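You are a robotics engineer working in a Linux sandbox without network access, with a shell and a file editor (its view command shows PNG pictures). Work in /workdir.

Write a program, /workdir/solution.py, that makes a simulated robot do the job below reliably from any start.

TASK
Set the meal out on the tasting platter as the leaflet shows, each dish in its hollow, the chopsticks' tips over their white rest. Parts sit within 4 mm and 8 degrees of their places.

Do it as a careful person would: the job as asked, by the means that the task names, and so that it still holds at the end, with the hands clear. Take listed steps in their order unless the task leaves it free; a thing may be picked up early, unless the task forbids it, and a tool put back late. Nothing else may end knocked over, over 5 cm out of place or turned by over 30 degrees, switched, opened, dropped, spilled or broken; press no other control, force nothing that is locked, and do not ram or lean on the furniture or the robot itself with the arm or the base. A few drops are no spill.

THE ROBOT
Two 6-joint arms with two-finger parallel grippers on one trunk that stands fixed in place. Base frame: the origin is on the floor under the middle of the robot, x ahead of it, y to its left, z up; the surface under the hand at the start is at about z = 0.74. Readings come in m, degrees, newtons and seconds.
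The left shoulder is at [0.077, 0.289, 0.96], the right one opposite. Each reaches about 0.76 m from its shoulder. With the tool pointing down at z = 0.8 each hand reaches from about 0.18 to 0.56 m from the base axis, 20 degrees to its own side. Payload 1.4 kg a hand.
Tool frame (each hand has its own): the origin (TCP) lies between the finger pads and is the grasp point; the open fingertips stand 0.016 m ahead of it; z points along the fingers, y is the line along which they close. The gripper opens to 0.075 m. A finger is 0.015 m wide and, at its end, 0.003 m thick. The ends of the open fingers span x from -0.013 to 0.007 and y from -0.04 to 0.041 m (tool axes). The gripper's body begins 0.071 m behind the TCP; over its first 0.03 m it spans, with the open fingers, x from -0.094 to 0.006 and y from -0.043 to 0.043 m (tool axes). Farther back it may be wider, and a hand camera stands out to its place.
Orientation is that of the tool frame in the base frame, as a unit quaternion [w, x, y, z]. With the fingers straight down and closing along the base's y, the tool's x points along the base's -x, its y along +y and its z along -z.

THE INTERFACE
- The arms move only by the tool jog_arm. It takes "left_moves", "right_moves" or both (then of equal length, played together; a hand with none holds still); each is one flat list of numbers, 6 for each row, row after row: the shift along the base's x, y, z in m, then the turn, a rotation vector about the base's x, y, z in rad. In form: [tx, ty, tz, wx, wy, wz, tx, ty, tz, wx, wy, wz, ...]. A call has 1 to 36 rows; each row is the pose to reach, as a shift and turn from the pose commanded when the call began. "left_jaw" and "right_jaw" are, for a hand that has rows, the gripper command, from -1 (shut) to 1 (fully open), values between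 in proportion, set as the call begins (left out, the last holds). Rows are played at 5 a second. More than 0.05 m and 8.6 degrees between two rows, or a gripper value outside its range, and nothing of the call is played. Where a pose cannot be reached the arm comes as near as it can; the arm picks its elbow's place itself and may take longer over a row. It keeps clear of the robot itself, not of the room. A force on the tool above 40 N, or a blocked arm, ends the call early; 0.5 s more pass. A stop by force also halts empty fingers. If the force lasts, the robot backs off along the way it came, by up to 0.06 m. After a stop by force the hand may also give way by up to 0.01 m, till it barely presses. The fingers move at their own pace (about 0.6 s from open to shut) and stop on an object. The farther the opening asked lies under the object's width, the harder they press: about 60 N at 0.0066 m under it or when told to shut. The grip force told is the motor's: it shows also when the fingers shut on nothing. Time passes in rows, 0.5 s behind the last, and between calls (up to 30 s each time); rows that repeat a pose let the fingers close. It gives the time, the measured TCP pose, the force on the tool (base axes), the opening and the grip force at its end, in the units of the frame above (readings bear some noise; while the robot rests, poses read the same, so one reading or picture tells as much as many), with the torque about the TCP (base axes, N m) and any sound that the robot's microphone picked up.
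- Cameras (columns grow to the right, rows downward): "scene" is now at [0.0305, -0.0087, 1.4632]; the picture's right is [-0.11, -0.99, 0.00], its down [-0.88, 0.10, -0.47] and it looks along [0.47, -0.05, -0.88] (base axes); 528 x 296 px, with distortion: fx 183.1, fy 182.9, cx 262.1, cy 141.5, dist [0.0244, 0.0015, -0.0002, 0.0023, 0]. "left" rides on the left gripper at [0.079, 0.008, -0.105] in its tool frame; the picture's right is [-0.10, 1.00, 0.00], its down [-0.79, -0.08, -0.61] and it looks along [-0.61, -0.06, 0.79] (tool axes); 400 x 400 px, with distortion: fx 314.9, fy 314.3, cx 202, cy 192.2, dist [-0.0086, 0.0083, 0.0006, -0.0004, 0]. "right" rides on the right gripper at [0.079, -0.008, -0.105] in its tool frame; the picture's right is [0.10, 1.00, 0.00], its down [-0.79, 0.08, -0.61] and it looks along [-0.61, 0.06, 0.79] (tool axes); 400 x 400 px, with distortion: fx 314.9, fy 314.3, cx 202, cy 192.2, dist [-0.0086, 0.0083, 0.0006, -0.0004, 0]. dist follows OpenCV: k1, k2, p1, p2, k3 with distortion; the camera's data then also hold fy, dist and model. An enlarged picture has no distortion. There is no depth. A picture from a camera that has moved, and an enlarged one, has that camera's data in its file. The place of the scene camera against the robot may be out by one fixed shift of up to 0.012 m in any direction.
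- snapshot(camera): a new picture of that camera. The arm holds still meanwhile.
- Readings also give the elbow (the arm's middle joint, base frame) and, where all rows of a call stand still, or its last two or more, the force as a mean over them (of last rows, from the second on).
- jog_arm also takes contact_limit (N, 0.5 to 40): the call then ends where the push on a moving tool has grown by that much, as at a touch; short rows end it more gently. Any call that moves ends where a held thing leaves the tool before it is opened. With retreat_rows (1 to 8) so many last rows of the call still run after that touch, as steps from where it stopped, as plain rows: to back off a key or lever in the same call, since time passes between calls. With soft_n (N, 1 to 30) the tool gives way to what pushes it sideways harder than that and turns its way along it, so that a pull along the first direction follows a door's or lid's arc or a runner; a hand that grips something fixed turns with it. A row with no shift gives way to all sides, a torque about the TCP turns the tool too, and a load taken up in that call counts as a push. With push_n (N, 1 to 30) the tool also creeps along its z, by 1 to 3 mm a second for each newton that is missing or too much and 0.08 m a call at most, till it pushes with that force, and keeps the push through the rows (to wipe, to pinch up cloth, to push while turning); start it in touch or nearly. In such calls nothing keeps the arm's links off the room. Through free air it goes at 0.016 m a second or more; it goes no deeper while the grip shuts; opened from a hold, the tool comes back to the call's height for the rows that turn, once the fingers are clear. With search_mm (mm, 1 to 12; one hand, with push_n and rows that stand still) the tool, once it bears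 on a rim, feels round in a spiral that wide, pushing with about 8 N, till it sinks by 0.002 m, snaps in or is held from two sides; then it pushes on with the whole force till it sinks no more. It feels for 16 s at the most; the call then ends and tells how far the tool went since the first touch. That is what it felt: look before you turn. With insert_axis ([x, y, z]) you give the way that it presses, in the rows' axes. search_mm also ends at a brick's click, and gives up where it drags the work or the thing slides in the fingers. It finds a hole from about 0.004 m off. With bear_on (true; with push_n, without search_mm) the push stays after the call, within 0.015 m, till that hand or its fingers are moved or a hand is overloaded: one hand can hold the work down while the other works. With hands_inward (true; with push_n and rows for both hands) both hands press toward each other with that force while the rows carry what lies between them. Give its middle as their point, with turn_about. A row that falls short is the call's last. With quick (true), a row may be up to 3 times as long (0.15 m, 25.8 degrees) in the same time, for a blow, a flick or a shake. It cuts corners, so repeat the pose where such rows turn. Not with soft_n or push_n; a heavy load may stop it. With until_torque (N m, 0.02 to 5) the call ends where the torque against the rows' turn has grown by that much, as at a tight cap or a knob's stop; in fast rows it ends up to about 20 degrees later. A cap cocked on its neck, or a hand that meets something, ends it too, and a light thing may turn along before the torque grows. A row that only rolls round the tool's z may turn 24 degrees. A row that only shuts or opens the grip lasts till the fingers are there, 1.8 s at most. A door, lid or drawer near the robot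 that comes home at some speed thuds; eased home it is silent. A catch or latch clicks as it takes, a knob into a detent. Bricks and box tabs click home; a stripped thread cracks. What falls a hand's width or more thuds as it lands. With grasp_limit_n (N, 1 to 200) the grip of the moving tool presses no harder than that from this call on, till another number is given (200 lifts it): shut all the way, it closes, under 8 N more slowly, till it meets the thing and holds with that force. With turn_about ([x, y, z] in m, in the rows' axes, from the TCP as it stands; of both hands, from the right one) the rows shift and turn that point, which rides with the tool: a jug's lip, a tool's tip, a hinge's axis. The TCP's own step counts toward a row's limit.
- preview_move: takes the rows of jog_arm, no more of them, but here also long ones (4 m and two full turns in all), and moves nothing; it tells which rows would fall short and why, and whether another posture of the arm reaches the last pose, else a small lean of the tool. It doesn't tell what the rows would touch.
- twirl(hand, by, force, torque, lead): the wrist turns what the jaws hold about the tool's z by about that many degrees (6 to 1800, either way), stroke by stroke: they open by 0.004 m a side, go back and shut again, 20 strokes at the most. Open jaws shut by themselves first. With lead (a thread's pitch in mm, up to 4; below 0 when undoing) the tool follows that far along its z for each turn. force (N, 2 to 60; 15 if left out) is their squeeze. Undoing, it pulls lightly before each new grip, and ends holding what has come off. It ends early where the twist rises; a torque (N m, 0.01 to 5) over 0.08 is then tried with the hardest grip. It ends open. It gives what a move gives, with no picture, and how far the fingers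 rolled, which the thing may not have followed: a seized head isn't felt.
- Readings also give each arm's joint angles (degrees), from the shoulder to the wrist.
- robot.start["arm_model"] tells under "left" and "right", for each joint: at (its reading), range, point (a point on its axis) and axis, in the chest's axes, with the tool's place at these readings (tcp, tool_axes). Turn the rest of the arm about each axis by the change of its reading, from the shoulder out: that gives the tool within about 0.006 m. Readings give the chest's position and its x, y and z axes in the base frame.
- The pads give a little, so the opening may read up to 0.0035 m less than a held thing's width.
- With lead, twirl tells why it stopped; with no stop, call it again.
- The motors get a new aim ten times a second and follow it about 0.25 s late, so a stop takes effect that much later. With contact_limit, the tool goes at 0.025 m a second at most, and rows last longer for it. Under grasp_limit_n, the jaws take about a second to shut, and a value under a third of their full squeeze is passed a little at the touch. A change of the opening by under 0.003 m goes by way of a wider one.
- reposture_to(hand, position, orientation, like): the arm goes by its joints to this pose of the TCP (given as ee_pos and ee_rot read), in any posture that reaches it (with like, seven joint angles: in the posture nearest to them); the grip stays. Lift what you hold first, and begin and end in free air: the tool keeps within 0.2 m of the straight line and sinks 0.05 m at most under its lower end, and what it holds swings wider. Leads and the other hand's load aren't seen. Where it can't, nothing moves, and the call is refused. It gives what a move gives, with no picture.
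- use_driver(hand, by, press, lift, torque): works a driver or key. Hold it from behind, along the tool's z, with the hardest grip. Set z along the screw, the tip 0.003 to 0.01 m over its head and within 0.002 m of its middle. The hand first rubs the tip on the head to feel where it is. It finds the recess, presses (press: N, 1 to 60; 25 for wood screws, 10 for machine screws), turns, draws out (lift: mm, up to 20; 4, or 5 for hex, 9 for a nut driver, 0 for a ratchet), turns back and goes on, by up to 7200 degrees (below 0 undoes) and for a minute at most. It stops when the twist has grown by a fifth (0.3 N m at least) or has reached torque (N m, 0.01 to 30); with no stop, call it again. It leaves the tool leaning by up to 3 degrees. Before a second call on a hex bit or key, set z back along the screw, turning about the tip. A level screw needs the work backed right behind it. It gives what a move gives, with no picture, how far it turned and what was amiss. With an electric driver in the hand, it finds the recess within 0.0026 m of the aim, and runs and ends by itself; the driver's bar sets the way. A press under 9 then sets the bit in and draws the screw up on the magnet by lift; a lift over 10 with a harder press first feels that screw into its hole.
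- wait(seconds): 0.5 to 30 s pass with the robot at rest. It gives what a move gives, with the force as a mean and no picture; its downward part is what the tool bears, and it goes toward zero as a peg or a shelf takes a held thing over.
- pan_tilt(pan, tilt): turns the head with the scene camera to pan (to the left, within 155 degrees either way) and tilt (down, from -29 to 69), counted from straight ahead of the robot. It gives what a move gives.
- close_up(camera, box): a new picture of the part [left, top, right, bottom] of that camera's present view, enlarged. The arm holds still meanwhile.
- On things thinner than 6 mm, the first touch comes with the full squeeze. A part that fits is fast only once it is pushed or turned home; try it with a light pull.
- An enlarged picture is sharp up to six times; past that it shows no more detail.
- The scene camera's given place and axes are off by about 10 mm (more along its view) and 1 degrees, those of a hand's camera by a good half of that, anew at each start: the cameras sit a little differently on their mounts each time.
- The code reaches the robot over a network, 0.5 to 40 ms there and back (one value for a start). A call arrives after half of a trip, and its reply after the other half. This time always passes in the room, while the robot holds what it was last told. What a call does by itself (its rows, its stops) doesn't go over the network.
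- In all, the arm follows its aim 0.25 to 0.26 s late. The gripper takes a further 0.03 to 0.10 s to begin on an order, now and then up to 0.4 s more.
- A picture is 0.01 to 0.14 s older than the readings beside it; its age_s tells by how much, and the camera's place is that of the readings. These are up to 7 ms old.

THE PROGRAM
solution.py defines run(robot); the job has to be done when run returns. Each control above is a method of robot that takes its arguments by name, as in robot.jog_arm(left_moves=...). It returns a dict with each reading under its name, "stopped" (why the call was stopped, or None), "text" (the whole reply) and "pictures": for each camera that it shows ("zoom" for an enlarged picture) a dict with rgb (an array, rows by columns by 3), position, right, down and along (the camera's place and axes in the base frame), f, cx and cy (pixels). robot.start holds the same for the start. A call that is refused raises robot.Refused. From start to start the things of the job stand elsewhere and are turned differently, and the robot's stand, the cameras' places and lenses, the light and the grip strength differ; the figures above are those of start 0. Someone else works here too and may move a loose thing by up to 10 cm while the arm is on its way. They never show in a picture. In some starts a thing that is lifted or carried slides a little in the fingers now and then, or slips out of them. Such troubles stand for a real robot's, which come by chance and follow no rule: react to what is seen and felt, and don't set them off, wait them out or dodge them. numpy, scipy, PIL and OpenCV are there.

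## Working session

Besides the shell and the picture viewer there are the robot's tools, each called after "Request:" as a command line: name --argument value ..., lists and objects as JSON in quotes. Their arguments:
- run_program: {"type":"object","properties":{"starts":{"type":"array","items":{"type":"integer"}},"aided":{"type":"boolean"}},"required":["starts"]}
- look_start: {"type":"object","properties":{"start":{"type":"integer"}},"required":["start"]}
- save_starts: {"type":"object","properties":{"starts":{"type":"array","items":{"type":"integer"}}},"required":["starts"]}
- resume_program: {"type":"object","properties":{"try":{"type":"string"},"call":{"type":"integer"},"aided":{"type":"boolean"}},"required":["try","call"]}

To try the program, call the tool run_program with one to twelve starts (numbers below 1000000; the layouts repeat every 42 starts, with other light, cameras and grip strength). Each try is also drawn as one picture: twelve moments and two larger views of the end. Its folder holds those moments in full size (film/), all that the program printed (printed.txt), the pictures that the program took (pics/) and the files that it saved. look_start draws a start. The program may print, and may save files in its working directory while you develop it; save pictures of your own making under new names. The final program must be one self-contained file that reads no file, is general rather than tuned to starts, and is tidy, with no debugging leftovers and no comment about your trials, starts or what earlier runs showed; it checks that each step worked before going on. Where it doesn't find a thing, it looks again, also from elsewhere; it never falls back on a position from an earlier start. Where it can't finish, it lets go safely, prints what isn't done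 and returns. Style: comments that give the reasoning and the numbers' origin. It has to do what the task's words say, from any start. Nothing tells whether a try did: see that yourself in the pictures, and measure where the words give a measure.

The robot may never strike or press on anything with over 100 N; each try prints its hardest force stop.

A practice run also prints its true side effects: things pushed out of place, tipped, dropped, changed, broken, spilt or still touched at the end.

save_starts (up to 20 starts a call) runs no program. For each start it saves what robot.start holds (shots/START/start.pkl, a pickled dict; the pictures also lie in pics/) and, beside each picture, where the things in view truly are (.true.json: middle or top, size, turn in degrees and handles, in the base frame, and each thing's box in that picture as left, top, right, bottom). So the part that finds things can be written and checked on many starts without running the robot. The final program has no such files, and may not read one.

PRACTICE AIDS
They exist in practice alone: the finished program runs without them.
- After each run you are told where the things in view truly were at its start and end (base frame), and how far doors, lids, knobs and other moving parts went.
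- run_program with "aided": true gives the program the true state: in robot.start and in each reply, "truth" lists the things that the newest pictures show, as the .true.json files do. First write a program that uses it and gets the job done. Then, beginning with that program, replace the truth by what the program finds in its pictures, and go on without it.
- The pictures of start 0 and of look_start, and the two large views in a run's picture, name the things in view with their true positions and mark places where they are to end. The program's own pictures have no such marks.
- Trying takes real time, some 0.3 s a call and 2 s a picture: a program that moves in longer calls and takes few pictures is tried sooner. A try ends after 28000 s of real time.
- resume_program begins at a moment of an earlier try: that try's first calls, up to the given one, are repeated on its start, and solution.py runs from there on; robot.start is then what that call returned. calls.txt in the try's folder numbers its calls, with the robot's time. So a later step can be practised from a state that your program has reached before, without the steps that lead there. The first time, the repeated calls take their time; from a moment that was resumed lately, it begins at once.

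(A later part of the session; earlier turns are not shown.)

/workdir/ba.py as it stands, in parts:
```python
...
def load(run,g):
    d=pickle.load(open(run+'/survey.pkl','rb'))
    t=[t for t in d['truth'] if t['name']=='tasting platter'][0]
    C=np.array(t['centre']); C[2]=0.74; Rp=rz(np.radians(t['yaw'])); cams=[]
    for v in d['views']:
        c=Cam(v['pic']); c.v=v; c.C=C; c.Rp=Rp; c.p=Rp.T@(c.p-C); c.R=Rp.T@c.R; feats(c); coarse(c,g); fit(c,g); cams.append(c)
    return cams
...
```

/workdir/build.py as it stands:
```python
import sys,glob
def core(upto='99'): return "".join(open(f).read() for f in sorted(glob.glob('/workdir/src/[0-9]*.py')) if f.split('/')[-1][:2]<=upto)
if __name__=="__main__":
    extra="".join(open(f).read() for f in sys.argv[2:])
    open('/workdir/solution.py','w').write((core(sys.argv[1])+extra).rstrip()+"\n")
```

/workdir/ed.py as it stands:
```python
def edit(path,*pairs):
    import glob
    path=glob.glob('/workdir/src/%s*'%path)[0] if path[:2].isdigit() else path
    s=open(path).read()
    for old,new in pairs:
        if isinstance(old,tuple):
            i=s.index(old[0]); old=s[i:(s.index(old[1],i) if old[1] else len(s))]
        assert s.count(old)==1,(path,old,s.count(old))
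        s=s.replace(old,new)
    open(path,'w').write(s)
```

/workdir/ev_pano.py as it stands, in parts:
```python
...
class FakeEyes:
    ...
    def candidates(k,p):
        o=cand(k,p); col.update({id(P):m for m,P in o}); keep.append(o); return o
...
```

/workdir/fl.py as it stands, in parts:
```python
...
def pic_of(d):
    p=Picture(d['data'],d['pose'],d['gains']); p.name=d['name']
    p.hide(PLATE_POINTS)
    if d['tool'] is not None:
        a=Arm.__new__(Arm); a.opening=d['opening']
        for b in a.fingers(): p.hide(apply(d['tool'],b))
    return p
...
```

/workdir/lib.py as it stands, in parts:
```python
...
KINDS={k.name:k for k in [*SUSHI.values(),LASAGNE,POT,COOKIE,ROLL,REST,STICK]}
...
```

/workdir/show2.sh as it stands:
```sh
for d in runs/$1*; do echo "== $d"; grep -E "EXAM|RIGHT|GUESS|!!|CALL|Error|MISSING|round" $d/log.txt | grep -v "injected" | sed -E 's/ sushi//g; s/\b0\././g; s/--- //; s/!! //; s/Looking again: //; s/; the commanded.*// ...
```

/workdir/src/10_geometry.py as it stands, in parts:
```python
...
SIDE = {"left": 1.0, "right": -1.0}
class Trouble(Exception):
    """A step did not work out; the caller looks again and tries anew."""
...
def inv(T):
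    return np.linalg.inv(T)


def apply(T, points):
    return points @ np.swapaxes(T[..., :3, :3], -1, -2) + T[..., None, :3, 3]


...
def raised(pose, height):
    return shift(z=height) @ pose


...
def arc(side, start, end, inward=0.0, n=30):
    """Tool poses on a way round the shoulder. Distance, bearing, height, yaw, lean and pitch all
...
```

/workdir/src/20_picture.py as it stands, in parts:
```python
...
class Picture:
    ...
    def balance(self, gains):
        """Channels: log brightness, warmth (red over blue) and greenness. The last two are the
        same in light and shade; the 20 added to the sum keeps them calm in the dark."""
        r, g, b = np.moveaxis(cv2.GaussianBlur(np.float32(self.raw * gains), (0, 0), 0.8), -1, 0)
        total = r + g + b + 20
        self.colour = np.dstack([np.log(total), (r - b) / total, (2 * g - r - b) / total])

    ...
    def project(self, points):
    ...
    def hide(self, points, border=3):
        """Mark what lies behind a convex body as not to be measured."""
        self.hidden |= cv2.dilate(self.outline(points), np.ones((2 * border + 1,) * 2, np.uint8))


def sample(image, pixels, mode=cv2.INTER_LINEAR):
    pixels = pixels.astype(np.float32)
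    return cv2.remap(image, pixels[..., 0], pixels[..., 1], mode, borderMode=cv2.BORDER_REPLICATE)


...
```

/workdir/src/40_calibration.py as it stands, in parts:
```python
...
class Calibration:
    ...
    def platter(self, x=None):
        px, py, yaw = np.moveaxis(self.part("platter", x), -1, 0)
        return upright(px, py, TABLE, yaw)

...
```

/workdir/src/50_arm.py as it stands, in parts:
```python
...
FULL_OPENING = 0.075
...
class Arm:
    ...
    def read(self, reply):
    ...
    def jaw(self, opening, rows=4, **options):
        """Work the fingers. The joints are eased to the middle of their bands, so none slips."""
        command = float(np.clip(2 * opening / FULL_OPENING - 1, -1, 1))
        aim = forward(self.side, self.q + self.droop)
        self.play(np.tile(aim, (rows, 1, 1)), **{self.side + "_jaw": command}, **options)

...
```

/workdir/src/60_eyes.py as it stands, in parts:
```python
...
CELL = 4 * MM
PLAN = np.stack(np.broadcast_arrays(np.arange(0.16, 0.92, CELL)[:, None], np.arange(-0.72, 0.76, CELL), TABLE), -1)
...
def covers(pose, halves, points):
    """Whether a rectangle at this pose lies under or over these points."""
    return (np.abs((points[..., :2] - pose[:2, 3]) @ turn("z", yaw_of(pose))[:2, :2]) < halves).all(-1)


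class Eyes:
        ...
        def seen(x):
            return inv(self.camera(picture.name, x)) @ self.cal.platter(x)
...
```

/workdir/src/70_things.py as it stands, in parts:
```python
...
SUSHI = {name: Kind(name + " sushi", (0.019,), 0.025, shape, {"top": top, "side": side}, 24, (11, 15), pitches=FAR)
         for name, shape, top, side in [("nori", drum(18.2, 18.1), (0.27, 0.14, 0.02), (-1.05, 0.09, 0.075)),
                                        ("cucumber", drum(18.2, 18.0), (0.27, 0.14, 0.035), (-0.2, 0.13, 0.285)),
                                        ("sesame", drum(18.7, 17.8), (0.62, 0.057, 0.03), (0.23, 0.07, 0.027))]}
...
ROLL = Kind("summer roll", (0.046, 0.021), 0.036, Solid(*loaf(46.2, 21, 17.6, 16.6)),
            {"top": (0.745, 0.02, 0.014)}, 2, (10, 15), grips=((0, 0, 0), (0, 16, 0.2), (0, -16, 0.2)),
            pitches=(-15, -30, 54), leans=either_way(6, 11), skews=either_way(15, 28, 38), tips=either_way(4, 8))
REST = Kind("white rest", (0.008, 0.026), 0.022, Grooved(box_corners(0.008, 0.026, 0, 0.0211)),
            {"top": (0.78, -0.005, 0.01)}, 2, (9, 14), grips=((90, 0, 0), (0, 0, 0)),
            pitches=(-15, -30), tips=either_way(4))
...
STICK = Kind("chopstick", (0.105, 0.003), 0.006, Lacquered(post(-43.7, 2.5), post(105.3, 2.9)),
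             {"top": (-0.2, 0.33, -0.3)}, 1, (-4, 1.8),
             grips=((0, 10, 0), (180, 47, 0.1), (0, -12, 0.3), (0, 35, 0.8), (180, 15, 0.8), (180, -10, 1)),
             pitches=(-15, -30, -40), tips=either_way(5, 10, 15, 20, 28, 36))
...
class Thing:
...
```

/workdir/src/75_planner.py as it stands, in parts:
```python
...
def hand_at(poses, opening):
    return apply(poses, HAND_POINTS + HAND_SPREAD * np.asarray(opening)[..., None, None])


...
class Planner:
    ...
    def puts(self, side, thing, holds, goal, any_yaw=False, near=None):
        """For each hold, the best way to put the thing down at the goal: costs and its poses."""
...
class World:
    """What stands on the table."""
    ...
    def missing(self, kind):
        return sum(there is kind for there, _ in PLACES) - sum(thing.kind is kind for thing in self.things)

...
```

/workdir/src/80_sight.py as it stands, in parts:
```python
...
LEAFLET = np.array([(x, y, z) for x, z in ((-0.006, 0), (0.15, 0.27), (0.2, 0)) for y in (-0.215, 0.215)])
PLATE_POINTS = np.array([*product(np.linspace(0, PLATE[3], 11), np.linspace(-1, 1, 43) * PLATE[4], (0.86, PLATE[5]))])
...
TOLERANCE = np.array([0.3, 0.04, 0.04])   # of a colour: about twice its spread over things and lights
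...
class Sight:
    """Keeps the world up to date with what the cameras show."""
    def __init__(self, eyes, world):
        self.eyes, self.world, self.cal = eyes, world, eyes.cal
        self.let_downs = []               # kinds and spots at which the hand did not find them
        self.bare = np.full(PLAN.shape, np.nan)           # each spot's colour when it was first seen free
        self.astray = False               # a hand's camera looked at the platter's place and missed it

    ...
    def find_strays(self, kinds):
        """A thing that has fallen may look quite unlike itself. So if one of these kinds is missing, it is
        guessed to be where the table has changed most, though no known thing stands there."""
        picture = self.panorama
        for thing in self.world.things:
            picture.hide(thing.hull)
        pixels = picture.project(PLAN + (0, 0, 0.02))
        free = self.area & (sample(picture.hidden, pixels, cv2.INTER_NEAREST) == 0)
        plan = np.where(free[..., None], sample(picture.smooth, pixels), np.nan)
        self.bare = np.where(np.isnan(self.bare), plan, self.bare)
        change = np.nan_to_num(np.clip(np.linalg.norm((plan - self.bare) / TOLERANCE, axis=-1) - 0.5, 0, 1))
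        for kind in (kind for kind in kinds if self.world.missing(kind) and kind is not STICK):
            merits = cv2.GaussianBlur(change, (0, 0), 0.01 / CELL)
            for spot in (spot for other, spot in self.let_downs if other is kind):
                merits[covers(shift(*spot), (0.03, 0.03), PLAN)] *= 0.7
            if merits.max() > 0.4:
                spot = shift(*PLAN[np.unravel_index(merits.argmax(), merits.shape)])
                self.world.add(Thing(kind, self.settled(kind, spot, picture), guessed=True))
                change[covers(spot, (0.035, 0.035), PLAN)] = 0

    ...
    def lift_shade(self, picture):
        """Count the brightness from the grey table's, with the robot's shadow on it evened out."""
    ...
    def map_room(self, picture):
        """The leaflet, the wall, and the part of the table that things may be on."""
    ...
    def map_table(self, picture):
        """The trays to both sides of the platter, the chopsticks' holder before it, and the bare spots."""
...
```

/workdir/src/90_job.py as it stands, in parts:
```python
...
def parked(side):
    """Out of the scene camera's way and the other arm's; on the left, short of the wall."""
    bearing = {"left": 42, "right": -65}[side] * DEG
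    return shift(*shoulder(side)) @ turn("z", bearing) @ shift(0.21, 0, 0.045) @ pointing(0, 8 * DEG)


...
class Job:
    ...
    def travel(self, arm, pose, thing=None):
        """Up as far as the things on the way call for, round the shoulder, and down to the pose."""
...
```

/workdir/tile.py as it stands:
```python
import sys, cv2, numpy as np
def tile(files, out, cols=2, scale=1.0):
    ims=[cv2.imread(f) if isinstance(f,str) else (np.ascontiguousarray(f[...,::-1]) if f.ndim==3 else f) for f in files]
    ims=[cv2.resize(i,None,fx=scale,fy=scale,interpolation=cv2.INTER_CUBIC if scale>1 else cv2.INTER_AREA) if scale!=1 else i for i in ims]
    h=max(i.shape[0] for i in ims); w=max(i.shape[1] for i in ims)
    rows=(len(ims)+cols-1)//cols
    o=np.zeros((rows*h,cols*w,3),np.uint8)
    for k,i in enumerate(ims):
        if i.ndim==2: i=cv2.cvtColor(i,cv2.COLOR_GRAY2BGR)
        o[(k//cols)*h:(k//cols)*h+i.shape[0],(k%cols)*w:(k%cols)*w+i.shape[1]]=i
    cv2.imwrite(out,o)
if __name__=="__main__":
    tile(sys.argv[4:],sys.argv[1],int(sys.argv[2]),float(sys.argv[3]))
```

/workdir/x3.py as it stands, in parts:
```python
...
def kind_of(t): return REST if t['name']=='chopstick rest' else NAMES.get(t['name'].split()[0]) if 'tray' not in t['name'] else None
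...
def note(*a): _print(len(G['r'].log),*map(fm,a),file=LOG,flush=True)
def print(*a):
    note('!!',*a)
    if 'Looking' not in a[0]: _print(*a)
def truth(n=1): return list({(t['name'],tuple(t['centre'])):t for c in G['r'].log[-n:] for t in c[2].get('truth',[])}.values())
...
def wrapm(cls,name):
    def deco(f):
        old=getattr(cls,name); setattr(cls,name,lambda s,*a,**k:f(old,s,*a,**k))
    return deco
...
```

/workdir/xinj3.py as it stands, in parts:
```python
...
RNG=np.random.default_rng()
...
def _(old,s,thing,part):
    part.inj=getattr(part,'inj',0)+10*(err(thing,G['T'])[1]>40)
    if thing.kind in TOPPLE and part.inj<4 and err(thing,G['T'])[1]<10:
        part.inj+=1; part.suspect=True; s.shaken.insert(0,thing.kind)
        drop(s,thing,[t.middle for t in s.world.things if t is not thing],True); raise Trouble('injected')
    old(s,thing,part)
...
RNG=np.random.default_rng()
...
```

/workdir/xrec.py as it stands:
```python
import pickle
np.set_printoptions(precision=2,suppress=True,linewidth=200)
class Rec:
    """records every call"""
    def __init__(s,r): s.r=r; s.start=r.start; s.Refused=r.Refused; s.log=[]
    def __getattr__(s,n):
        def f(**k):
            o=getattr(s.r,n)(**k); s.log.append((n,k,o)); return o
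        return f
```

```bash
cd /workdir; cat > /tmp/e2.py <<'E'
from ed import edit
edit('80',('''        # Many things in the room are white, so the white kinds get more spare candidates.
        for _ in range(self.world.missing(kind) + (10 if kind in (ROLL, REST) else 3)):
''','''        # Any large white thing in the room may outdo the striped roll, so that gets more spare candidates.
        for _ in range(self.world.missing(kind) + (10 if kind is ROLL else 3)):
'''))
E
PYTHONPATH=. python3 /tmp/e2.py; cat > t30.py <<'E'
from ev_pano import *
D=[d for d in load('048_start150') if d['tag']=='pano']
ey=FakeEyes(D[2]['platter'],D[2]['gains']); w=World(ey.cal); s=Sight(ey,w); ims=[]
for d in D[2:9]:
    p=pic_of(d); p.hide(PLATE_POINTS); s.lift_shade(p); s.map_room(p); s.map_table(p); s.panorama=p
    w.things=[Thing(KINDS[n],T) for n,T in d['things']]; s.find_strays([])
    plan=sample(p.smooth,p.project(PLAN+(0,0,0.02)))
    if d['call'] in (117,244):
        ims.append(np.uint8(np.clip(128+100*np.nan_to_num((plan-s.bare)/TOLERANCE),0,255))[::-1,::-1])
tile(ims,'my/t1.png',2,1.7)
E
python3 t30.py
```

```text
(no output)
```

View /workdir/my/t1.png

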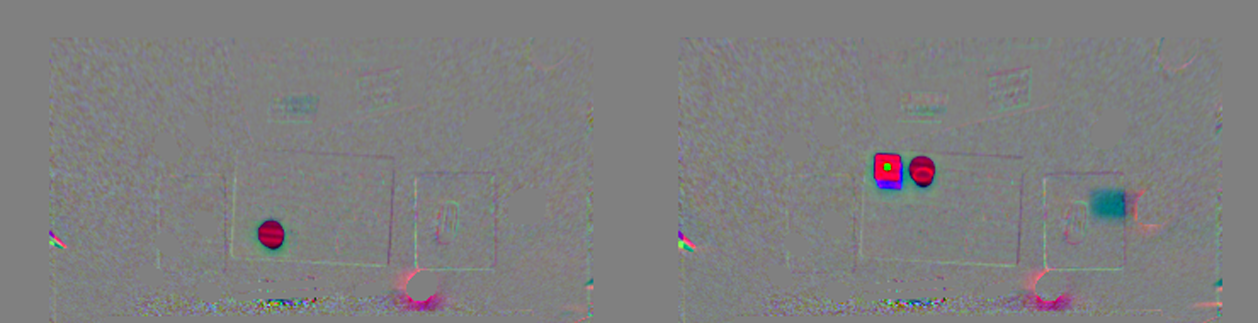

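```bash
cd /workdir; cat > /tmp/e2.py <<'E'
from ed import edit
edit('80',('''        picture = self.panorama
        for thing in self.world.things:
''','''        picture = self.panorama
        picture.balance(self.eyes.gains["scene"])         # with the shadows as they are
        for thing in self.world.things:
'''),('''        plan = np.where(free[..., None], sample(picture.smooth, pixels), np.nan)
''','''        plan = np.where(free[..., None], sample(cv2.GaussianBlur(picture.colour, (0, 0), 1.0), pixels), np.nan)
        plan -= np.nanmedian(plan, (0, 1))
'''))
edit('t30.py',("plan=sample(p.smooth,p.project(PLAN+(0,0,0.02)))","plan=sample(cv2.GaussianBlur(p.colour,(0,0),1),p.project(PLAN+(0,0,0.02))); plan-=np.median(plan[np.isfinite(s.bare[...,0])],0)"))
E
PYTHONPATH=. python3 /tmp/e2.py; python3 t30.py
```

```text
(no output)
```

View /workdir/my/t1.png

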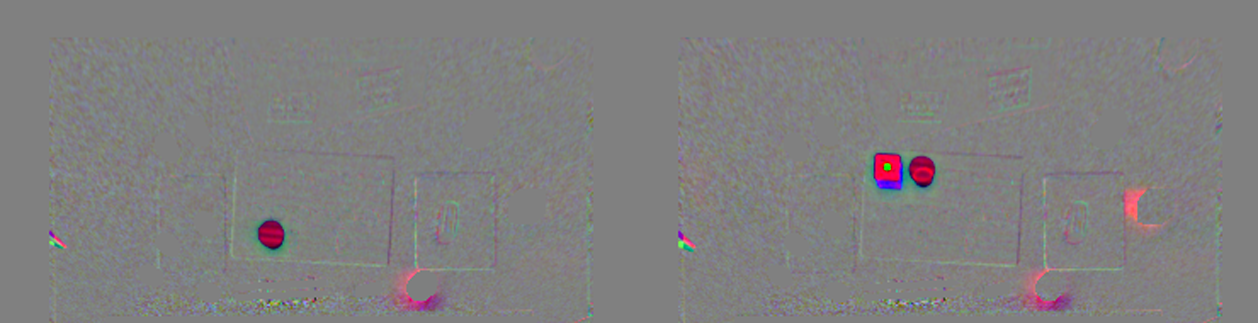

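```bash
cd /workdir; cat > /tmp/e2.py <<'E'
from ed import edit
edit('80',(('''        plan = np.where(free[..., None], sample(cv2''','''        for kind in (kind for kind in kinds if'''),'''        plan = sample(cv2.GaussianBlur(picture.colour, (0, 0), 1.0), pixels)
        plan -= np.median(plan[free], 0)
        if self.bare is None:
            # Under the things, it is taken to look as it does round them.
            weight = np.dstack([np.float32(free)] * 3)
            total, count = (cv2.GaussianBlur(values, (0, 0), 0.025 / CELL) for values in (weight * plan, weight))
            self.bare = np.where(weight, plan, total / (count + 1e-6))
        change = np.clip(np.linalg.norm((plan - self.bare) / TOLERANCE, axis=-1) / 2 - 0.25, 0, 1) * free
'''),("self.bare = np.full(PLAN.shape, np.nan)           # each spot's colour when it was first seen free","self.bare = None                  # the table's colours without the things"),("if merits.max() > 0.4:","if merits.max() > 0.3:"))
E
PYTHONPATH=. python3 /tmp/e2.py; cat > t31.py <<'E'
from ev_pano import *
for f in sorted(glob.glob('runs/04[4-9]*/data.pkl')):
    D=[d for d in pickle.load(open(f,'rb')) if d['tag']=='pano'][2:]
    if not D: continue
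    ey=FakeEyes(D[0]['platter'],D[0]['gains']); w=World(ey.cal); s=Sight(ey,w); out=[]; seen=[]
    for i,d in enumerate(D):
        pl=[t for t in d['truth'] if t['name']=='tasting platter'][0]; off=np.r_[d['platter'][:2,3]-pl['centre'][:2],0]
        T=[t for t in d['truth'] if kind_of(t) not in(None,STICK) and t['tilt']>25 and t['centre'] not in seen]
        if i and not T: continue
        for t in T or [None]:
            ey.gains['scene']=d['gains']; p=pic_of(d); p.hide(PLATE_POINTS); s.lift_shade(p); s.map_room(p); s.map_table(p); s.panorama=p; p.hide(apply(s.leaflet,LEAFLET))
            things=[Thing(KINDS[n],P) for n,P in d['things']]
            if t is None: w.things=things; s.find_strays([]); continue
            seen.append(t['centre']); c=t['centre']+off; k=kind_of(t); s.let_downs=[]; res=[]
            things=[x for x in things if np.linalg.norm(x.middle-c)>0.03 and (x.kind is not k or k in SUSHI.values())]
            for n in range(3):
                w.things=list(things); s.find_strays([k])
                if len(w.things)==len(things): res.append('none'); break
                e=np.linalg.norm(w.things[-1].middle-c)*1e3; res.append('%.0f'%e); s.let_downs.append((k,w.things[-1].middle))
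                if e<30: break
            out.append(k.name[:3]+':'+'/'.join(res))
    print(f.split('/')[1],*out)
E
python3 t31.py
```

```text
044_start0 sau:9 nor:444/9
044_start10 ses:6 ses:7 ses:6 nor:16 coo:12
044_start12 sum:260/242/8 cuc:475/3 ses:640/8 whi:639/671/10 ses:505/7
044_start2 nor:1 cuc:9 cuc:7 ses:9
044_start5 ses:7
044_start7 coo:13 whi:69/7 cuc:331/461/7
045_start1
045_start11
045_start4
045_start8
046_start1 las:19 nor:610/10 whi:10
046_start11 sau:7 las:18 ses:602/7 whi:461/466/11 whi:437/457/427
046_start4 sum:284/30/261 sum:6
046_start8 sau:10 las:18 sau:10 sau:10 sau:12 sau:16 whi:121/151/6
047_start2 sum:19 sum:16 sum:158/22
047_start3
047_start5 sum:6 sum:8
047_start6 whi:251/9
048_start150
048_start152
048_start156
```

```bash
cd /workdir; cat > /tmp/e2.py <<'E'
from ed import edit
edit('t31.py',("from ev_pano import *","from ev_pano import *\nexec(open('src/90_job.py').read()); ims=[]"),("04[4-9]","04[6-9]"),("p.hide(apply(s.leaflet,LEAFLET))","p.hide(apply(s.leaflet,LEAFLET)); [p.hide(hand_at(parked(x),FULL_OPENING),20) for x in SIDE]"),
("            out.append(k.name","            if len(res)>1: px=p.project(PLAN+(0,0,0.02)); free=s.area&(sample(p.hidden,px,0)==0); plan=sample(cv2.GaussianBlur(p.colour,(0,0),1),px); plan-=np.median(plan[free],0); ims.append(np.uint8(free[...,None]*np.clip(128+50*(plan-s.bare)/TOLERANCE,0,255))[::-1,::-1])\n            out.append(k.name"))
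open('t31.py','a').write("if ims: tile(ims,'my/t1.png',3,1.1)\n")
E
PYTHONPATH=. python3 /tmp/e2.py; python3 t31.py
```

```text
046_start1 las:19 nor:610/10 whi:10
046_start11 sau:7 las:18 ses:602/7 whi:461/466/11 whi:437/457/427
046_start4 sum:284/30/261 sum:6
046_start8 sau:10 las:18 sau:10 sau:10 sau:12 sau:16 whi:121/151/6
047_start2 sum:19 sum:16 sum:158/22
047_start3
047_start5 sum:6 sum:8
047_start6 whi:251/9
048_start150
048_start152
048_start156
```

View /workdir/my/t1.png

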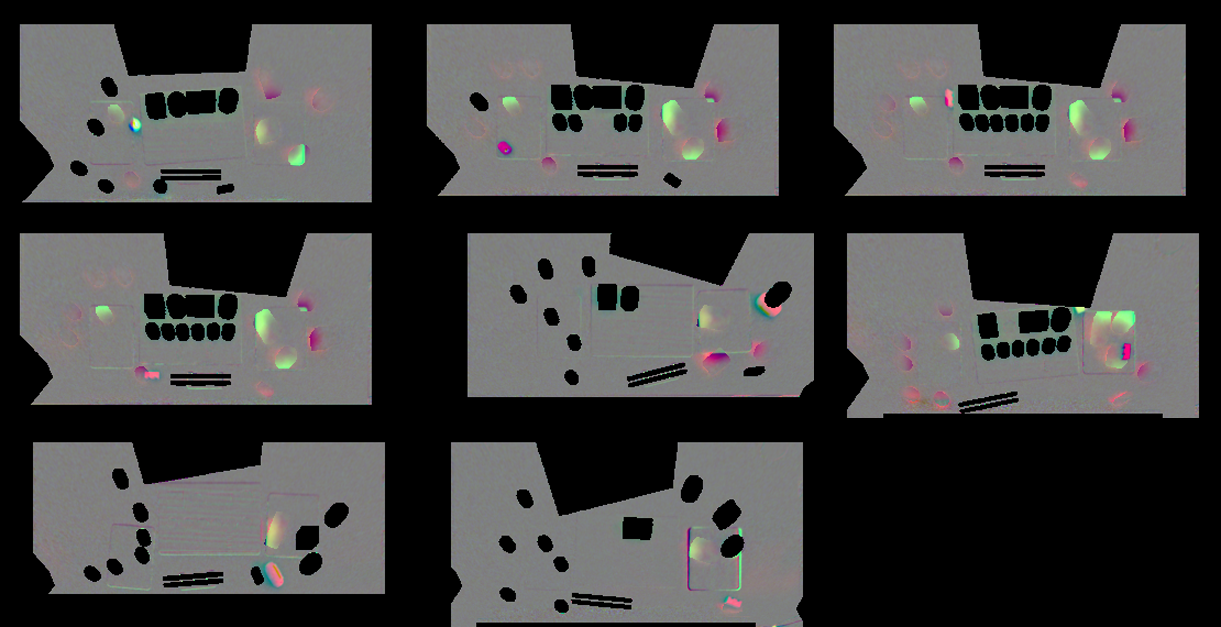

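```bash
cd /workdir; cat > /tmp/e2.py <<'E'
from ed import edit
edit('80',(('''        if self.bare is None:''','''        for kind in (kind for kind in kinds if'''),'''        if self.first_plan is None:
            self.first_plan = np.where(free[..., None], plan, np.inf)
        # A spot is bare if it looks as it did at first, or like the table in light or shade, or like its tray.
        on_tray = free & np.any([covers(tray, halves + 0.012, PLAN) for tray, halves in self.trays], 0)
        bare = [self.first_plan, np.minimum(plan, 0) * (1, 0, 0), np.median(plan[on_tray], 0) * on_tray[..., None]]
        change = np.clip(np.linalg.norm((plan - bare) / TOLERANCE, axis=-1).min(0) - 0.5, 0, 1) * free
'''),("self.bare = None                  # the table's colours without the things","self.first_plan = None            # the table's colours before anything was moved"))
edit('t31.py',("(plan-s.bare)","(plan-s.first_plan)"),("04[6-9]","04[4-9]"),("if len(res)>1:","if len(res)>1 and '044' not in f:"))
E
PYTHONPATH=. python3 /tmp/e2.py; python3 t31.py 2>&1 | grep :
```

```text
044_start0 sau:8 nor:9
044_start10 ses:6 ses:7 ses:6 nor:14 coo:12
044_start12 sum:4 cuc:3 ses:8 whi:15 ses:7
044_start2 nor:1 cuc:9 cuc:7 ses:9
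044_start5 ses:7
044_start7 coo:13 whi:69/10 cuc:335/7
046_start1 las:19 nor:13 whi:5
046_start11 sau:7 las:18 ses:8 whi:7 whi:3
046_start4 sum:28 sum:5
046_start8 sau:10 las:15 sau:10 sau:12 sau:12 sau:16 whi:9
047_start2 sum:19 sum:13 sum:7
047_start5 sum:5 sum:8
047_start6 whi:4
```

```bash
cd /workdir; sed -n '1,/^# practice only: let go in mid-carry/p' xinj3.py | sed 's/^TOPPLE=.*/TOPPLE=(COOKIE,REST)/; s/part.inj<4/part.inj<2/' > xinj4.py; cat >> xinj4.py <<'E'
@wrapm(Job,'put')
def _(old,s,arm,thing,place):
    if thing.kind is STICK and G.get('drops',0)<5 and RNG.random()<0.75:
        G['drops']=G.get('drops',0)+1
        goal=raised(s.planner.puts(arm.side,thing,s.hold[None],s.cal.platter()@place)[1][0]@s.hold,0.02)
        pose=arc(arm.side,arm.pose,goal)[RNG.integers(6,27)]; pose[2,3]=max(goal[2,3],arm.pose[2,3])
        s.travel(arm,pose,thing); note('!! INJECT',thing.kind.name); s.hold=None; arm.jaw(0.02); raise Trouble('injected')
    return old(s,arm,thing,place)
@wrapm(Sight,'read_table')
def _(old,s,pano,close):
    T=truth(8); old(s,pano,close)
    if G.get('drops',0)>G.get('told',0):
        G['told']=G['drops']; note('!! LANDED',*[str((t['centre'][2],t['tilt'])) for t in T if kind_of(t) is STICK])
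E
python3 build.py 90 xrec.py x3.py xinj4.py; python3 -c "import solution"
```

```text
(no output)
```

Request:
run_program --starts '[7,9,10,12]' --aided true

```text
start 7: the program ran to its end; ended at 956 s after 523 calls; force stops 0; side effects: none; picture: runs/049_start7/film.png
truly, at the start (base frame, m): tasting platter middle [0.512, -0.106, 0.76], turned -90.0 degrees; nori sushi piece middle [0.459, 0.174, 0.756], turned 130.0 degrees; cucumber sushi piece middle [0.427, 0.343, 0.752], turned 68.0 degrees; sesame sushi piece middle [0.498, 0.372, 0.752], turned 37.0 degrees; sesame sushi piece middle [0.328, 0.152, 0.752], turned -111.0 degrees; nori sushi piece middle [0.339, 0.303, 0.752], turned 131.0 degrees; cucumber sushi piece middle [0.744, 0.231, 0.752], turned -87.0 degrees; lasagne square middle [0.354, -0.474, 0.762], turned -97.0 degrees; mint summer roll middle [0.487, -0.406, 0.762], turned -10.0 degrees; small cookie sandwich middle [0.387, -0.399, 0.761], turned -8.0 degrees; chopstick rest middle [0.331, -0.244, 0.751], turned -113.0 degrees; red chopstick middle [0.299, -0.071, 0.761], turned -85.0 degrees; red chopstick middle [0.322, -0.069, 0.761], turned -85.0 degrees; chopstick holder middle [0.312, -0.085, 0.751], turned -85.0 degrees; sushi tray middle [0.5, 0.21, 0.745], turned -90.0 degrees; takeaway tray middle [0.433, -0.442, 0.745], turned -100.0 degrees
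truly, at the end (base frame, m): tasting platter middle [0.512, -0.106, 0.76], turned -90.0 degrees; nori sushi piece middle [0.459, 0.174, 0.756], turned 130.0 degrees; cucumber sushi piece middle [0.427, 0.343, 0.752], turned 68.0 degrees; sesame sushi piece middle [0.498, 0.372, 0.752], turned 37.0 degrees; sesame sushi piece middle [0.328, 0.152, 0.752], turned -111.0 degrees; nori sushi piece middle [0.339, 0.303, 0.752], turned 131.0 degrees; cucumber sushi piece middle [0.744, 0.231, 0.752], turned -87.0 degrees; lasagne square middle [0.354, -0.474, 0.762], turned -97.0 degrees; peanut sauce pot middle [0.62, -0.362, 0.756], turned -67.0 degrees; mint summer roll middle [0.487, -0.406, 0.762], turned -10.0 degrees; small cookie sandwich middle [0.579, -0.239, 0.776], turned 7.0 degrees; chopstick rest middle [0.425, -0.066, 0.77], turned 90.0 degrees; red chopstick middle [0.389, -0.096, 0.767], turned -88.0 degrees; red chopstick middle [0.415, -0.106, 0.78], turned -90.0 degrees; takeaway tray middle [0.433, -0.442, 0.745], turned -100.0 degrees; sushi tray middle [0.5, 0.21, 0.745], turned -90.0 degrees
Not done: chopstick

start 9: the program ran to its end; ended at 809 s after 520 calls; force stops 0; side effects: none; picture: runs/049_start9/film.png
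truly, at the start (base frame, m): tasting platter middle [0.519, -0.077, 0.76], turned 90.0 degrees; nori sushi piece middle [0.411, 0.185, 0.756], turned 156.0 degrees; cucumber sushi piece middle [0.65, 0.195, 0.752], turned -86.0 degrees; sesame sushi piece middle [0.342, 0.201, 0.752], turned 151.0 degrees; sesame sushi piece middle [0.542, 0.398, 0.752], turned 35.0 degrees; nori sushi piece middle [0.444, 0.291, 0.756], turned 120.0 degrees; cucumber sushi piece middle [0.66, 0.258, 0.752], turned 160.0 degrees; lasagne square middle [0.565, -0.351, 0.762], turned 81.0 degrees; peanut sauce pot middle [0.325, -0.368, 0.756], turned 91.0 degrees; mint summer roll middle [0.68, -0.328, 0.758], turned 120.0 degrees; chopstick rest middle [0.305, -0.205, 0.751], turned -35.0 degrees; red chopstick middle [0.296, -0.045, 0.761], turned -84.0 degrees; red chopstick middle [0.319, -0.042, 0.761], turned -84.0 degrees; chopstick holder middle [0.309, -0.058, 0.751], turned -84.0 degrees; sushi tray middle [0.476, 0.243, 0.745], turned -89.0 degrees; takeaway tray middle [0.5, -0.375, 0.745], turned -90.0 degrees
truly, at the end (base frame, m): tasting platter middle [0.519, -0.077, 0.76], turned 90.0 degrees; nori sushi piece middle [0.411, 0.185, 0.756], turned 156.0 degrees; cucumber sushi piece middle [0.65, 0.195, 0.752], turned -86.0 degrees; sesame sushi piece middle [0.342, 0.201, 0.752], turned 151.0 degrees; sesame sushi piece middle [0.542, 0.398, 0.752], turned 35.0 degrees; nori sushi piece middle [0.444, 0.291, 0.756], turned 120.0 degrees; cucumber sushi piece middle [0.66, 0.258, 0.752], turned 160.0 degrees; lasagne square middle [0.565, -0.351, 0.762], turned 81.0 degrees; peanut sauce pot middle [0.325, -0.368, 0.756], turned 91.0 degrees; mint summer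 roll middle [0.68, -0.328, 0.758], turned 120.0 degrees; small cookie sandwich middle [0.451, 0.057, 0.776], turned -74.0 degrees; chopstick rest middle [0.604, -0.116, 0.77], turned -90.0 degrees; red chopstick middle [0.592, -0.077, 0.78], turned 90.0 degrees; red chopstick middle [0.617, -0.077, 0.78], turned 90.0 degrees; sushi tray middle [0.476, 0.243, 0.745], turned -89.0 degrees
The meal is set out.

start 10: the program ran to its end; ended at 1366 s after 749 calls; force stops 0; side effects: none; picture: runs/049_start10/film.png
truly, at the start (base frame, m): tasting platter middle [0.447, -0.06, 0.76], turned -88.0 degrees; nori sushi piece middle [0.491, 0.263, 0.756], turned -96.0 degrees; cucumber sushi piece middle [0.556, 0.244, 0.752], turned -64.0 degrees; sesame sushi piece middle [0.226, 0.265, 0.752], turned 173.0 degrees; sesame sushi piece middle [0.394, 0.298, 0.756], turned -107.0 degrees; nori sushi piece middle [0.523, 0.378, 0.752], turned 146.0 degrees; cucumber sushi piece middle [0.418, 0.402, 0.752], turned -117.0 degrees; lasagne square middle [0.429, -0.407, 0.762], turned -2.0 degrees; peanut sauce pot middle [0.429, -0.315, 0.76], turned 159.0 degrees; mint summer roll middle [0.505, -0.549, 0.758], turned -125.0 degrees; small cookie sandwich middle [0.577, -0.369, 0.757], turned -125.0 degrees; chopstick rest middle [0.272, -0.052, 0.751], turned 122.0 degrees; red chopstick middle [0.223, 0.097, 0.761], turned -98.0 degrees; red chopstick middle [0.247, 0.094, 0.761], turned -98.0 degrees; sushi tray middle [0.4, 0.26, 0.745], turned -90.0 degrees; chopstick holder middle [0.233, 0.081, 0.751], turned -98.0 degrees
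truly, at the end (base frame, m): tasting platter middle [0.447, -0.06, 0.76], turned -88.0 degrees; nori sushi piece middle [0.491, 0.263, 0.756], turned -96.0 degrees; cucumber sushi piece middle [0.556, 0.244, 0.752], turned -64.0 degrees; sesame sushi piece middle [0.226, 0.265, 0.752], turned 173.0 degrees; sesame sushi piece middle [0.394, 0.298, 0.756], turned -107.0 degrees; nori sushi piece middle [0.523, 0.378, 0.752], turned 146.0 degrees; cucumber sushi piece middle [0.418, 0.402, 0.752], turned -117.0 degrees; lasagne square middle [0.429, -0.407, 0.762], turned -2.0 degrees; peanut sauce pot middle [0.429, -0.315, 0.76], turned 159.0 degrees; mint summer roll middle [0.508, -0.555, 0.758], turned -133.0 degrees; small cookie sandwich middle [0.517, -0.192, 0.776], turned 31.0 degrees; chopstick rest middle [0.361, -0.021, 0.77], turned -89.0 degrees; red chopstick middle [0.349, -0.06, 0.78], turned -89.0 degrees; red chopstick middle [0.342, -0.029, 0.784], turned -89.0 degrees; sushi tray middle [0.4, 0.26, 0.745], turned -90.0 degrees; takeaway tray middle [0.4, -0.375, 0.745], turned -90.0 degrees
Not done: chopstick, chopstick

start 12: the program ran to its end; ended at 1171 s after 645 calls; force stops 0; side effects: none; picture: runs/049_start12/film.png
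truly, at the start (base frame, m): tasting platter middle [0.489, 0.117, 0.76], turned -90.0 degrees; nori sushi piece middle [0.426, 0.449, 0.756], turned 135.0 degrees; sesame sushi piece middle [0.484, 0.354, 0.756], turned -150.0 degrees; sesame sushi piece middle [0.609, 0.376, 0.752], turned -160.0 degrees; nori sushi piece middle [0.456, 0.558, 0.752], turned -88.0 degrees; cucumber sushi piece middle [0.297, 0.377, 0.752], turned 25.0 degrees; lasagne square middle [0.442, -0.235, 0.762], turned -91.0 degrees; peanut sauce pot middle [0.465, -0.141, 0.76], turned -146.0 degrees; mint summer roll middle [0.577, -0.157, 0.762], turned -91.0 degrees; small cookie sandwich middle [0.279, -0.18, 0.757], turned -69.0 degrees; chopstick rest middle [0.239, 0.017, 0.751], turned 7.0 degrees; red chopstick middle [0.31, 0.075, 0.761], turned -91.0 degrees; red chopstick middle [0.334, 0.074, 0.761], turned -91.0 degrees; chopstick holder middle [0.322, 0.059, 0.751], turned -91.0 degrees; takeaway tray middle [0.5, -0.192, 0.745], turned -94.0 degrees; sushi tray middle [0.45, 0.41, 0.745], turned -90.0 degrees
truly, at the end (base frame, m): tasting platter middle [0.489, 0.117, 0.76], turned -90.0 degrees; nori sushi piece middle [0.432, 0.448, 0.756], turned 138.0 degrees; cucumber sushi piece middle [0.633, 0.505, 0.752], turned 69.0 degrees; sesame sushi piece middle [0.484, 0.354, 0.756], turned -150.0 degrees; sesame sushi piece middle [0.609, 0.365, 0.752], turned -162.0 degrees; nori sushi piece middle [0.456, 0.558, 0.752], turned -88.0 degrees; cucumber sushi piece middle [0.297, 0.377, 0.752], turned 25.0 degrees; lasagne square middle [0.442, -0.235, 0.762], turned -91.0 degrees; peanut sauce pot middle [0.465, -0.141, 0.76], turned -146.0 degrees; mint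 summer roll middle [0.577, -0.157, 0.762], turned -91.0 degrees; small cookie sandwich middle [0.557, -0.017, 0.776], turned 35.0 degrees; chopstick rest middle [0.403, 0.157, 0.77], turned 89.0 degrees; red chopstick middle [0.353, 0.097, 0.743], turned -88.0 degrees; red chopstick middle [0.416, 0.117, 0.78], turned -90.0 degrees; sushi tray middle [0.45, 0.41, 0.745], turned -90.0 degrees
Not done: chopstick
```

```bash
cd /workdir; sh show2.sh 049 1800
```

```text
== runs/049_start10

77 INJECT cookie  | 91 survey MISSING cookie | 91 GUESSED cookie [-8.7 9 -12] 90 | 100 EXAM cookie [47.2 -48.8] 4 .83 [-3.2 1.7 -1.4] tilt 89 true 90 | 100 RIGHT 5.77 right [ 35] [ -27.6] left 27 | 149 EXAM cookie [25.6 -49.8] 4 .95 [-.6 .9 ] tilt 0 true 0 | 
188 INJECT white rest  | 211 EXAM white rest [40.5 -44.4] 4 .96 [-1.1 1.8 -.8] tilt 32 true 35 | 211 RIGHT 6.31 right [ 20] [.2 -2.8] left 9 | 248 EXAM white rest [25.7 -46.9] 4 .92 [- 1.9 -1.7] tilt 88 true 90 | 248 RIGHT 15.07 right [ 51] [ -15.7] left 22 | 
317 INJECT chopstick | 330 LANDED (.761, 0) (.743, 0) | 
369 INJECT chopstick | 382 survey MISSING chopstick | 382 LANDED (.78, 0) (.784, 69) | 384 round chopstick [-.3 -5.8 -4.1] | 387 round chopstick [1.4 -40.8 -] | 393 the chopstick is not where it was | 404 survey MISSING chopstick | 406 round chopstick [-6.5 -2.9 -] | 409 round chopstick [.9 -38.6 -15] | 420 the fingers did not close on the chopstick | 431 survey MISSING chopstick | 433 round chopstick [.2 -6.4 -4] | round.. 454 round chopstick [7.6 -53.5 -15] | 464 the fingers did not close on the chopstick | 475 survey chopst [1.8 1.2 -4] 90 MISSING chopstick | round.. 521 the fingers do not get down beside the chopstick | 532 survey chopst [1.7 1.1 -4] 90 MISSING chopstick | round.. 577 the fingers did not close on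 the chopstick | 588 survey chopst [1.8 .6 -4] 90 MISSING chopstick | round.. 634 the fingers do not get down beside the chopstick | 645 survey chopst [1 .9 -4] 90 MISSING chopstick | 655 the fingers do not get down beside the chopstick | 666 survey MISSING chopstick | 666 a chopstick is not to be seen | 676 survey MISSING chopstick | 676 a chopstick is not to be seen | 686 survey MISSING chopstick | 686 a chopstick is not to be seen | 696 survey MISSING chopstick | 696 a chopstick is not to be seen | 706 survey chopst [-7.6 .8 -] 0 MISSING chopstick | 716 the fingers do not get down beside the chopstick | 727 survey MISSING chopstick | 738 the fingers did not close on the chopstick | 749 survey chopst [1.4 .7 -4] 90 MISSING chopstick | 
749 Not done: chopstick, chopstick | 

== runs/049_start12

73 INJECT cookie  | 
101 INJECT cookie  | 124 EXAM cookie [37.4 42.8] 4 .93 [1.1 -1.5 -1.5] tilt 0 true 0 | 
167 INJECT white rest  | 189 EXAM white rest [52.2 28.2] 4 .96 [-.5 -1 -1.7] tilt 92 true 90 | 189 RIGHT 5.89 left [ 44] [ -31.7] left 16 | 234 EXAM white rest [31.9 26.9] 4 .95 [.9 -.9 -.3] tilt 0 true 0 | 
275 INJECT chopstick | 288 LANDED (.743, 90) (.763, 2) | 
300 INJECT chopstick | 313 survey chopst [-7.8 -2.6 18] 90 MISSING chopstick | 313 LANDED (.743, 90) (.767, 0) | 315 round chopstick [.8 -.6 -2.1] | 328 the fingers did not close on the chopstick | 339 survey chopst [-7.8 -2.6 18] 90 MISSING chopstick | 341 round chopstick [.4 -.9 -2.1] | 349 the chopstick is not where it was | 360 survey MISSING chopstick | 362 round chopstick [.3 -.5 -2.1] chopstick [.2 .8 -.2] | 
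373 INJECT chopstick | 386 LANDED (.743, 90) (.784, 0) | 
397 INJECT chopstick | 410 LANDED (.743, 90) (.784, 0) | 
421 INJECT chopstick | 434 LANDED (.743, 90) (.784, 0) | 459 the chopstick is out of reach | 469 survey MISSING chopstick | 471 round chopstick [.4 .7 -.2] | 471 the chopstick is out of reach | 482 survey MISSING chopstick | 484 round chopstick [.5 .7 -.2] | 484 the chopstick is out of reach | 495 survey MISSING chopstick | 497 round chopstick [.4 .6 -.2] | 497 the chopstick is out of reach | 508 survey MISSING chopstick | round.. 528 round chopstick [-.1 -110.2 ] | 532 the chopstick is not where it was | 543 survey MISSING chopstick | round.. 563 round chopstick [1.1 -110.3 -] | 563 the chopstick is out of reach | 574 survey MISSING chopstick | round.. 594 round chopstick [.4 -110.3 -] | 598 the chopstick is not where it was | 609 survey MISSING chopstick | round.. 
645 Not done: chopstick | 

== runs/049_start7

75 INJECT cookie  | 98 EXAM cookie [57 -43.4] 4 .92 [2.4 1.1 -.8] tilt 16 true 16 | 98 RIGHT 2.57 right [ 28] [ 28.8] left 15 | 
153 INJECT cookie  | 176 EXAM cookie [57.9 -52] 4 .97 [2 1.1 .2] tilt 0 true 0 | 
217 INJECT white rest  | 
245 INJECT white rest  | 268 EXAM white rest [64.4 -55.9] 4 .96 [1.9 1.9 -1.7] tilt 89 true 90 | 268 RIGHT 5.93 right [ 48] [ -31.9] left 9 | 308 EXAM white rest [60.8 -46.3] 4 .96 [2.1 1.8 -.7] tilt 0 true 0 | 
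346 INJECT chopstick | 359 survey MISSING chopstick | 359 LANDED (.767, 0) (.761, 0) | round.. 419 survey MISSING chopstick | round.. 450 a chopstick is not to be seen | 461 survey MISSING chopstick | round.. 492 a chopstick is not to be seen | 503 survey MISSING chopstick | 503 a chopstick is not to be seen | 513 survey MISSING chopstick | 513 a chopstick is not to be seen | 523 survey MISSING chopstick | 
523 Not done: chopstick | 

== runs/049_start9

76 INJECT cookie  | 89 survey MISSING cookie | 89 GUESSED cookie [2.9 3.8 -12] 90 | 98 EXAM cookie [45.8 -42.6] 4 .82 [2.3 -2 -1.8] tilt 88 true 90 | 98 RIGHT 3.80 right [ -33] [ 28.3] left 27 | 148 EXAM cookie [34.8 -49.6] 4 .73 [3.7 -1.3 1.6] tilt 0 true 0 | 152 the cookie is not where it was | 172 EXAM cookie [32.2 -56.9] 4 .97 [3 -2.2 -.1] tilt 0 true 0 | 183 the right arm was stopped: the held thing left the tool | 203 EXAM cookie [32.1 -56.7] 4 .95 [3.5 -2.6 .1] tilt 0 true 0 | 
241 INJECT white rest  | 264 EXAM white rest [53 -48.6] 4 .95 [2.2 -.6 -.6] tilt 84 true 90 | 264 RIGHT 9.35 right [ 35] [-.1 -33] left 16 | 302 EXAM white rest [35.3 -49.3] 4 .94 [3.9 -1.4 -.5] tilt 0 true 0 | 
376 INJECT chopstick | 389 LANDED (.78, 0) (.78, 18) | 
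401 INJECT chopstick | 414 LANDED (.78, 0) (.784, 0) | 
425 INJECT chopstick | 438 LANDED (.78, 0) (.78, 90) | 
449 INJECT chopstick | 463 LANDED (.78, 0) (.78, 90) | 
474 INJECT chopstick | 487 LANDED (.78, 0) (.78, 90) | 
520 The meal is set out. | CALL 181 the held thing left the tool | 
```

```bash
cd /workdir; cat > t29.py <<'E'
from lib import *
ims=[]
for run,calls in eval(sys.argv[1]):
    for d in load(run):
        if d['tag']=='pano' and d['call'] in calls:
            p=pic_of(d); c=p.project((d['platter']@(0,-0.1,0.02,1))[:3]); ims.append(cv2.getRectSubPix(d['data']['rgb'],(320,190),tuple(map(float,c))))
            print(run,d['call'],[(((inv(d['platter'])@(*t['centre'],1))[:3]*1e3).round(),t['tilt'],t.get('foot_top_z')) for t in d['truth'] if kind_of(t) is STICK])
tile(ims,'my/t1.png',3,1.5)
E
python3 t29.py "[('049_start7',(359,)),('049_start10',(382,431,749)),('049_start12',(313,459))]"
```

```text
049_start7 359 [(array([  -8., -118.,   27.]), 0, [0.764, 0.77]), (array([ -36., -185.,   21.]), 0, [0.758, 0.764])]
049_start10 382 [(array([ -0., -98.,  40.]), 0, [0.777, 0.783]), (array([ -31., -104.,   44.]), 69, [0.779, 0.788])]
049_start10 431 [(array([ -0., -97.,  40.]), 2, [0.777, 0.783]), (array([ -31., -103.,   44.]), 70, [0.78, 0.788])]
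049_start10 749 [(array([ -3., -98.,  40.]), 0, [0.777, 0.783]), (array([ -34., -104.,   44.]), 90, [0.781, 0.787])]
049_start12 313 [(array([  16., -133.,    3.]), 90, [0.74, 0.746]), (array([  15., -118.,   27.]), 0, [0.764, 0.77])]
049_start12 459 [(array([  16., -133.,    3.]), 90, [0.74, 0.746]), (array([ -4., -70.,  40.]), 0, [0.777, 0.783])]
```

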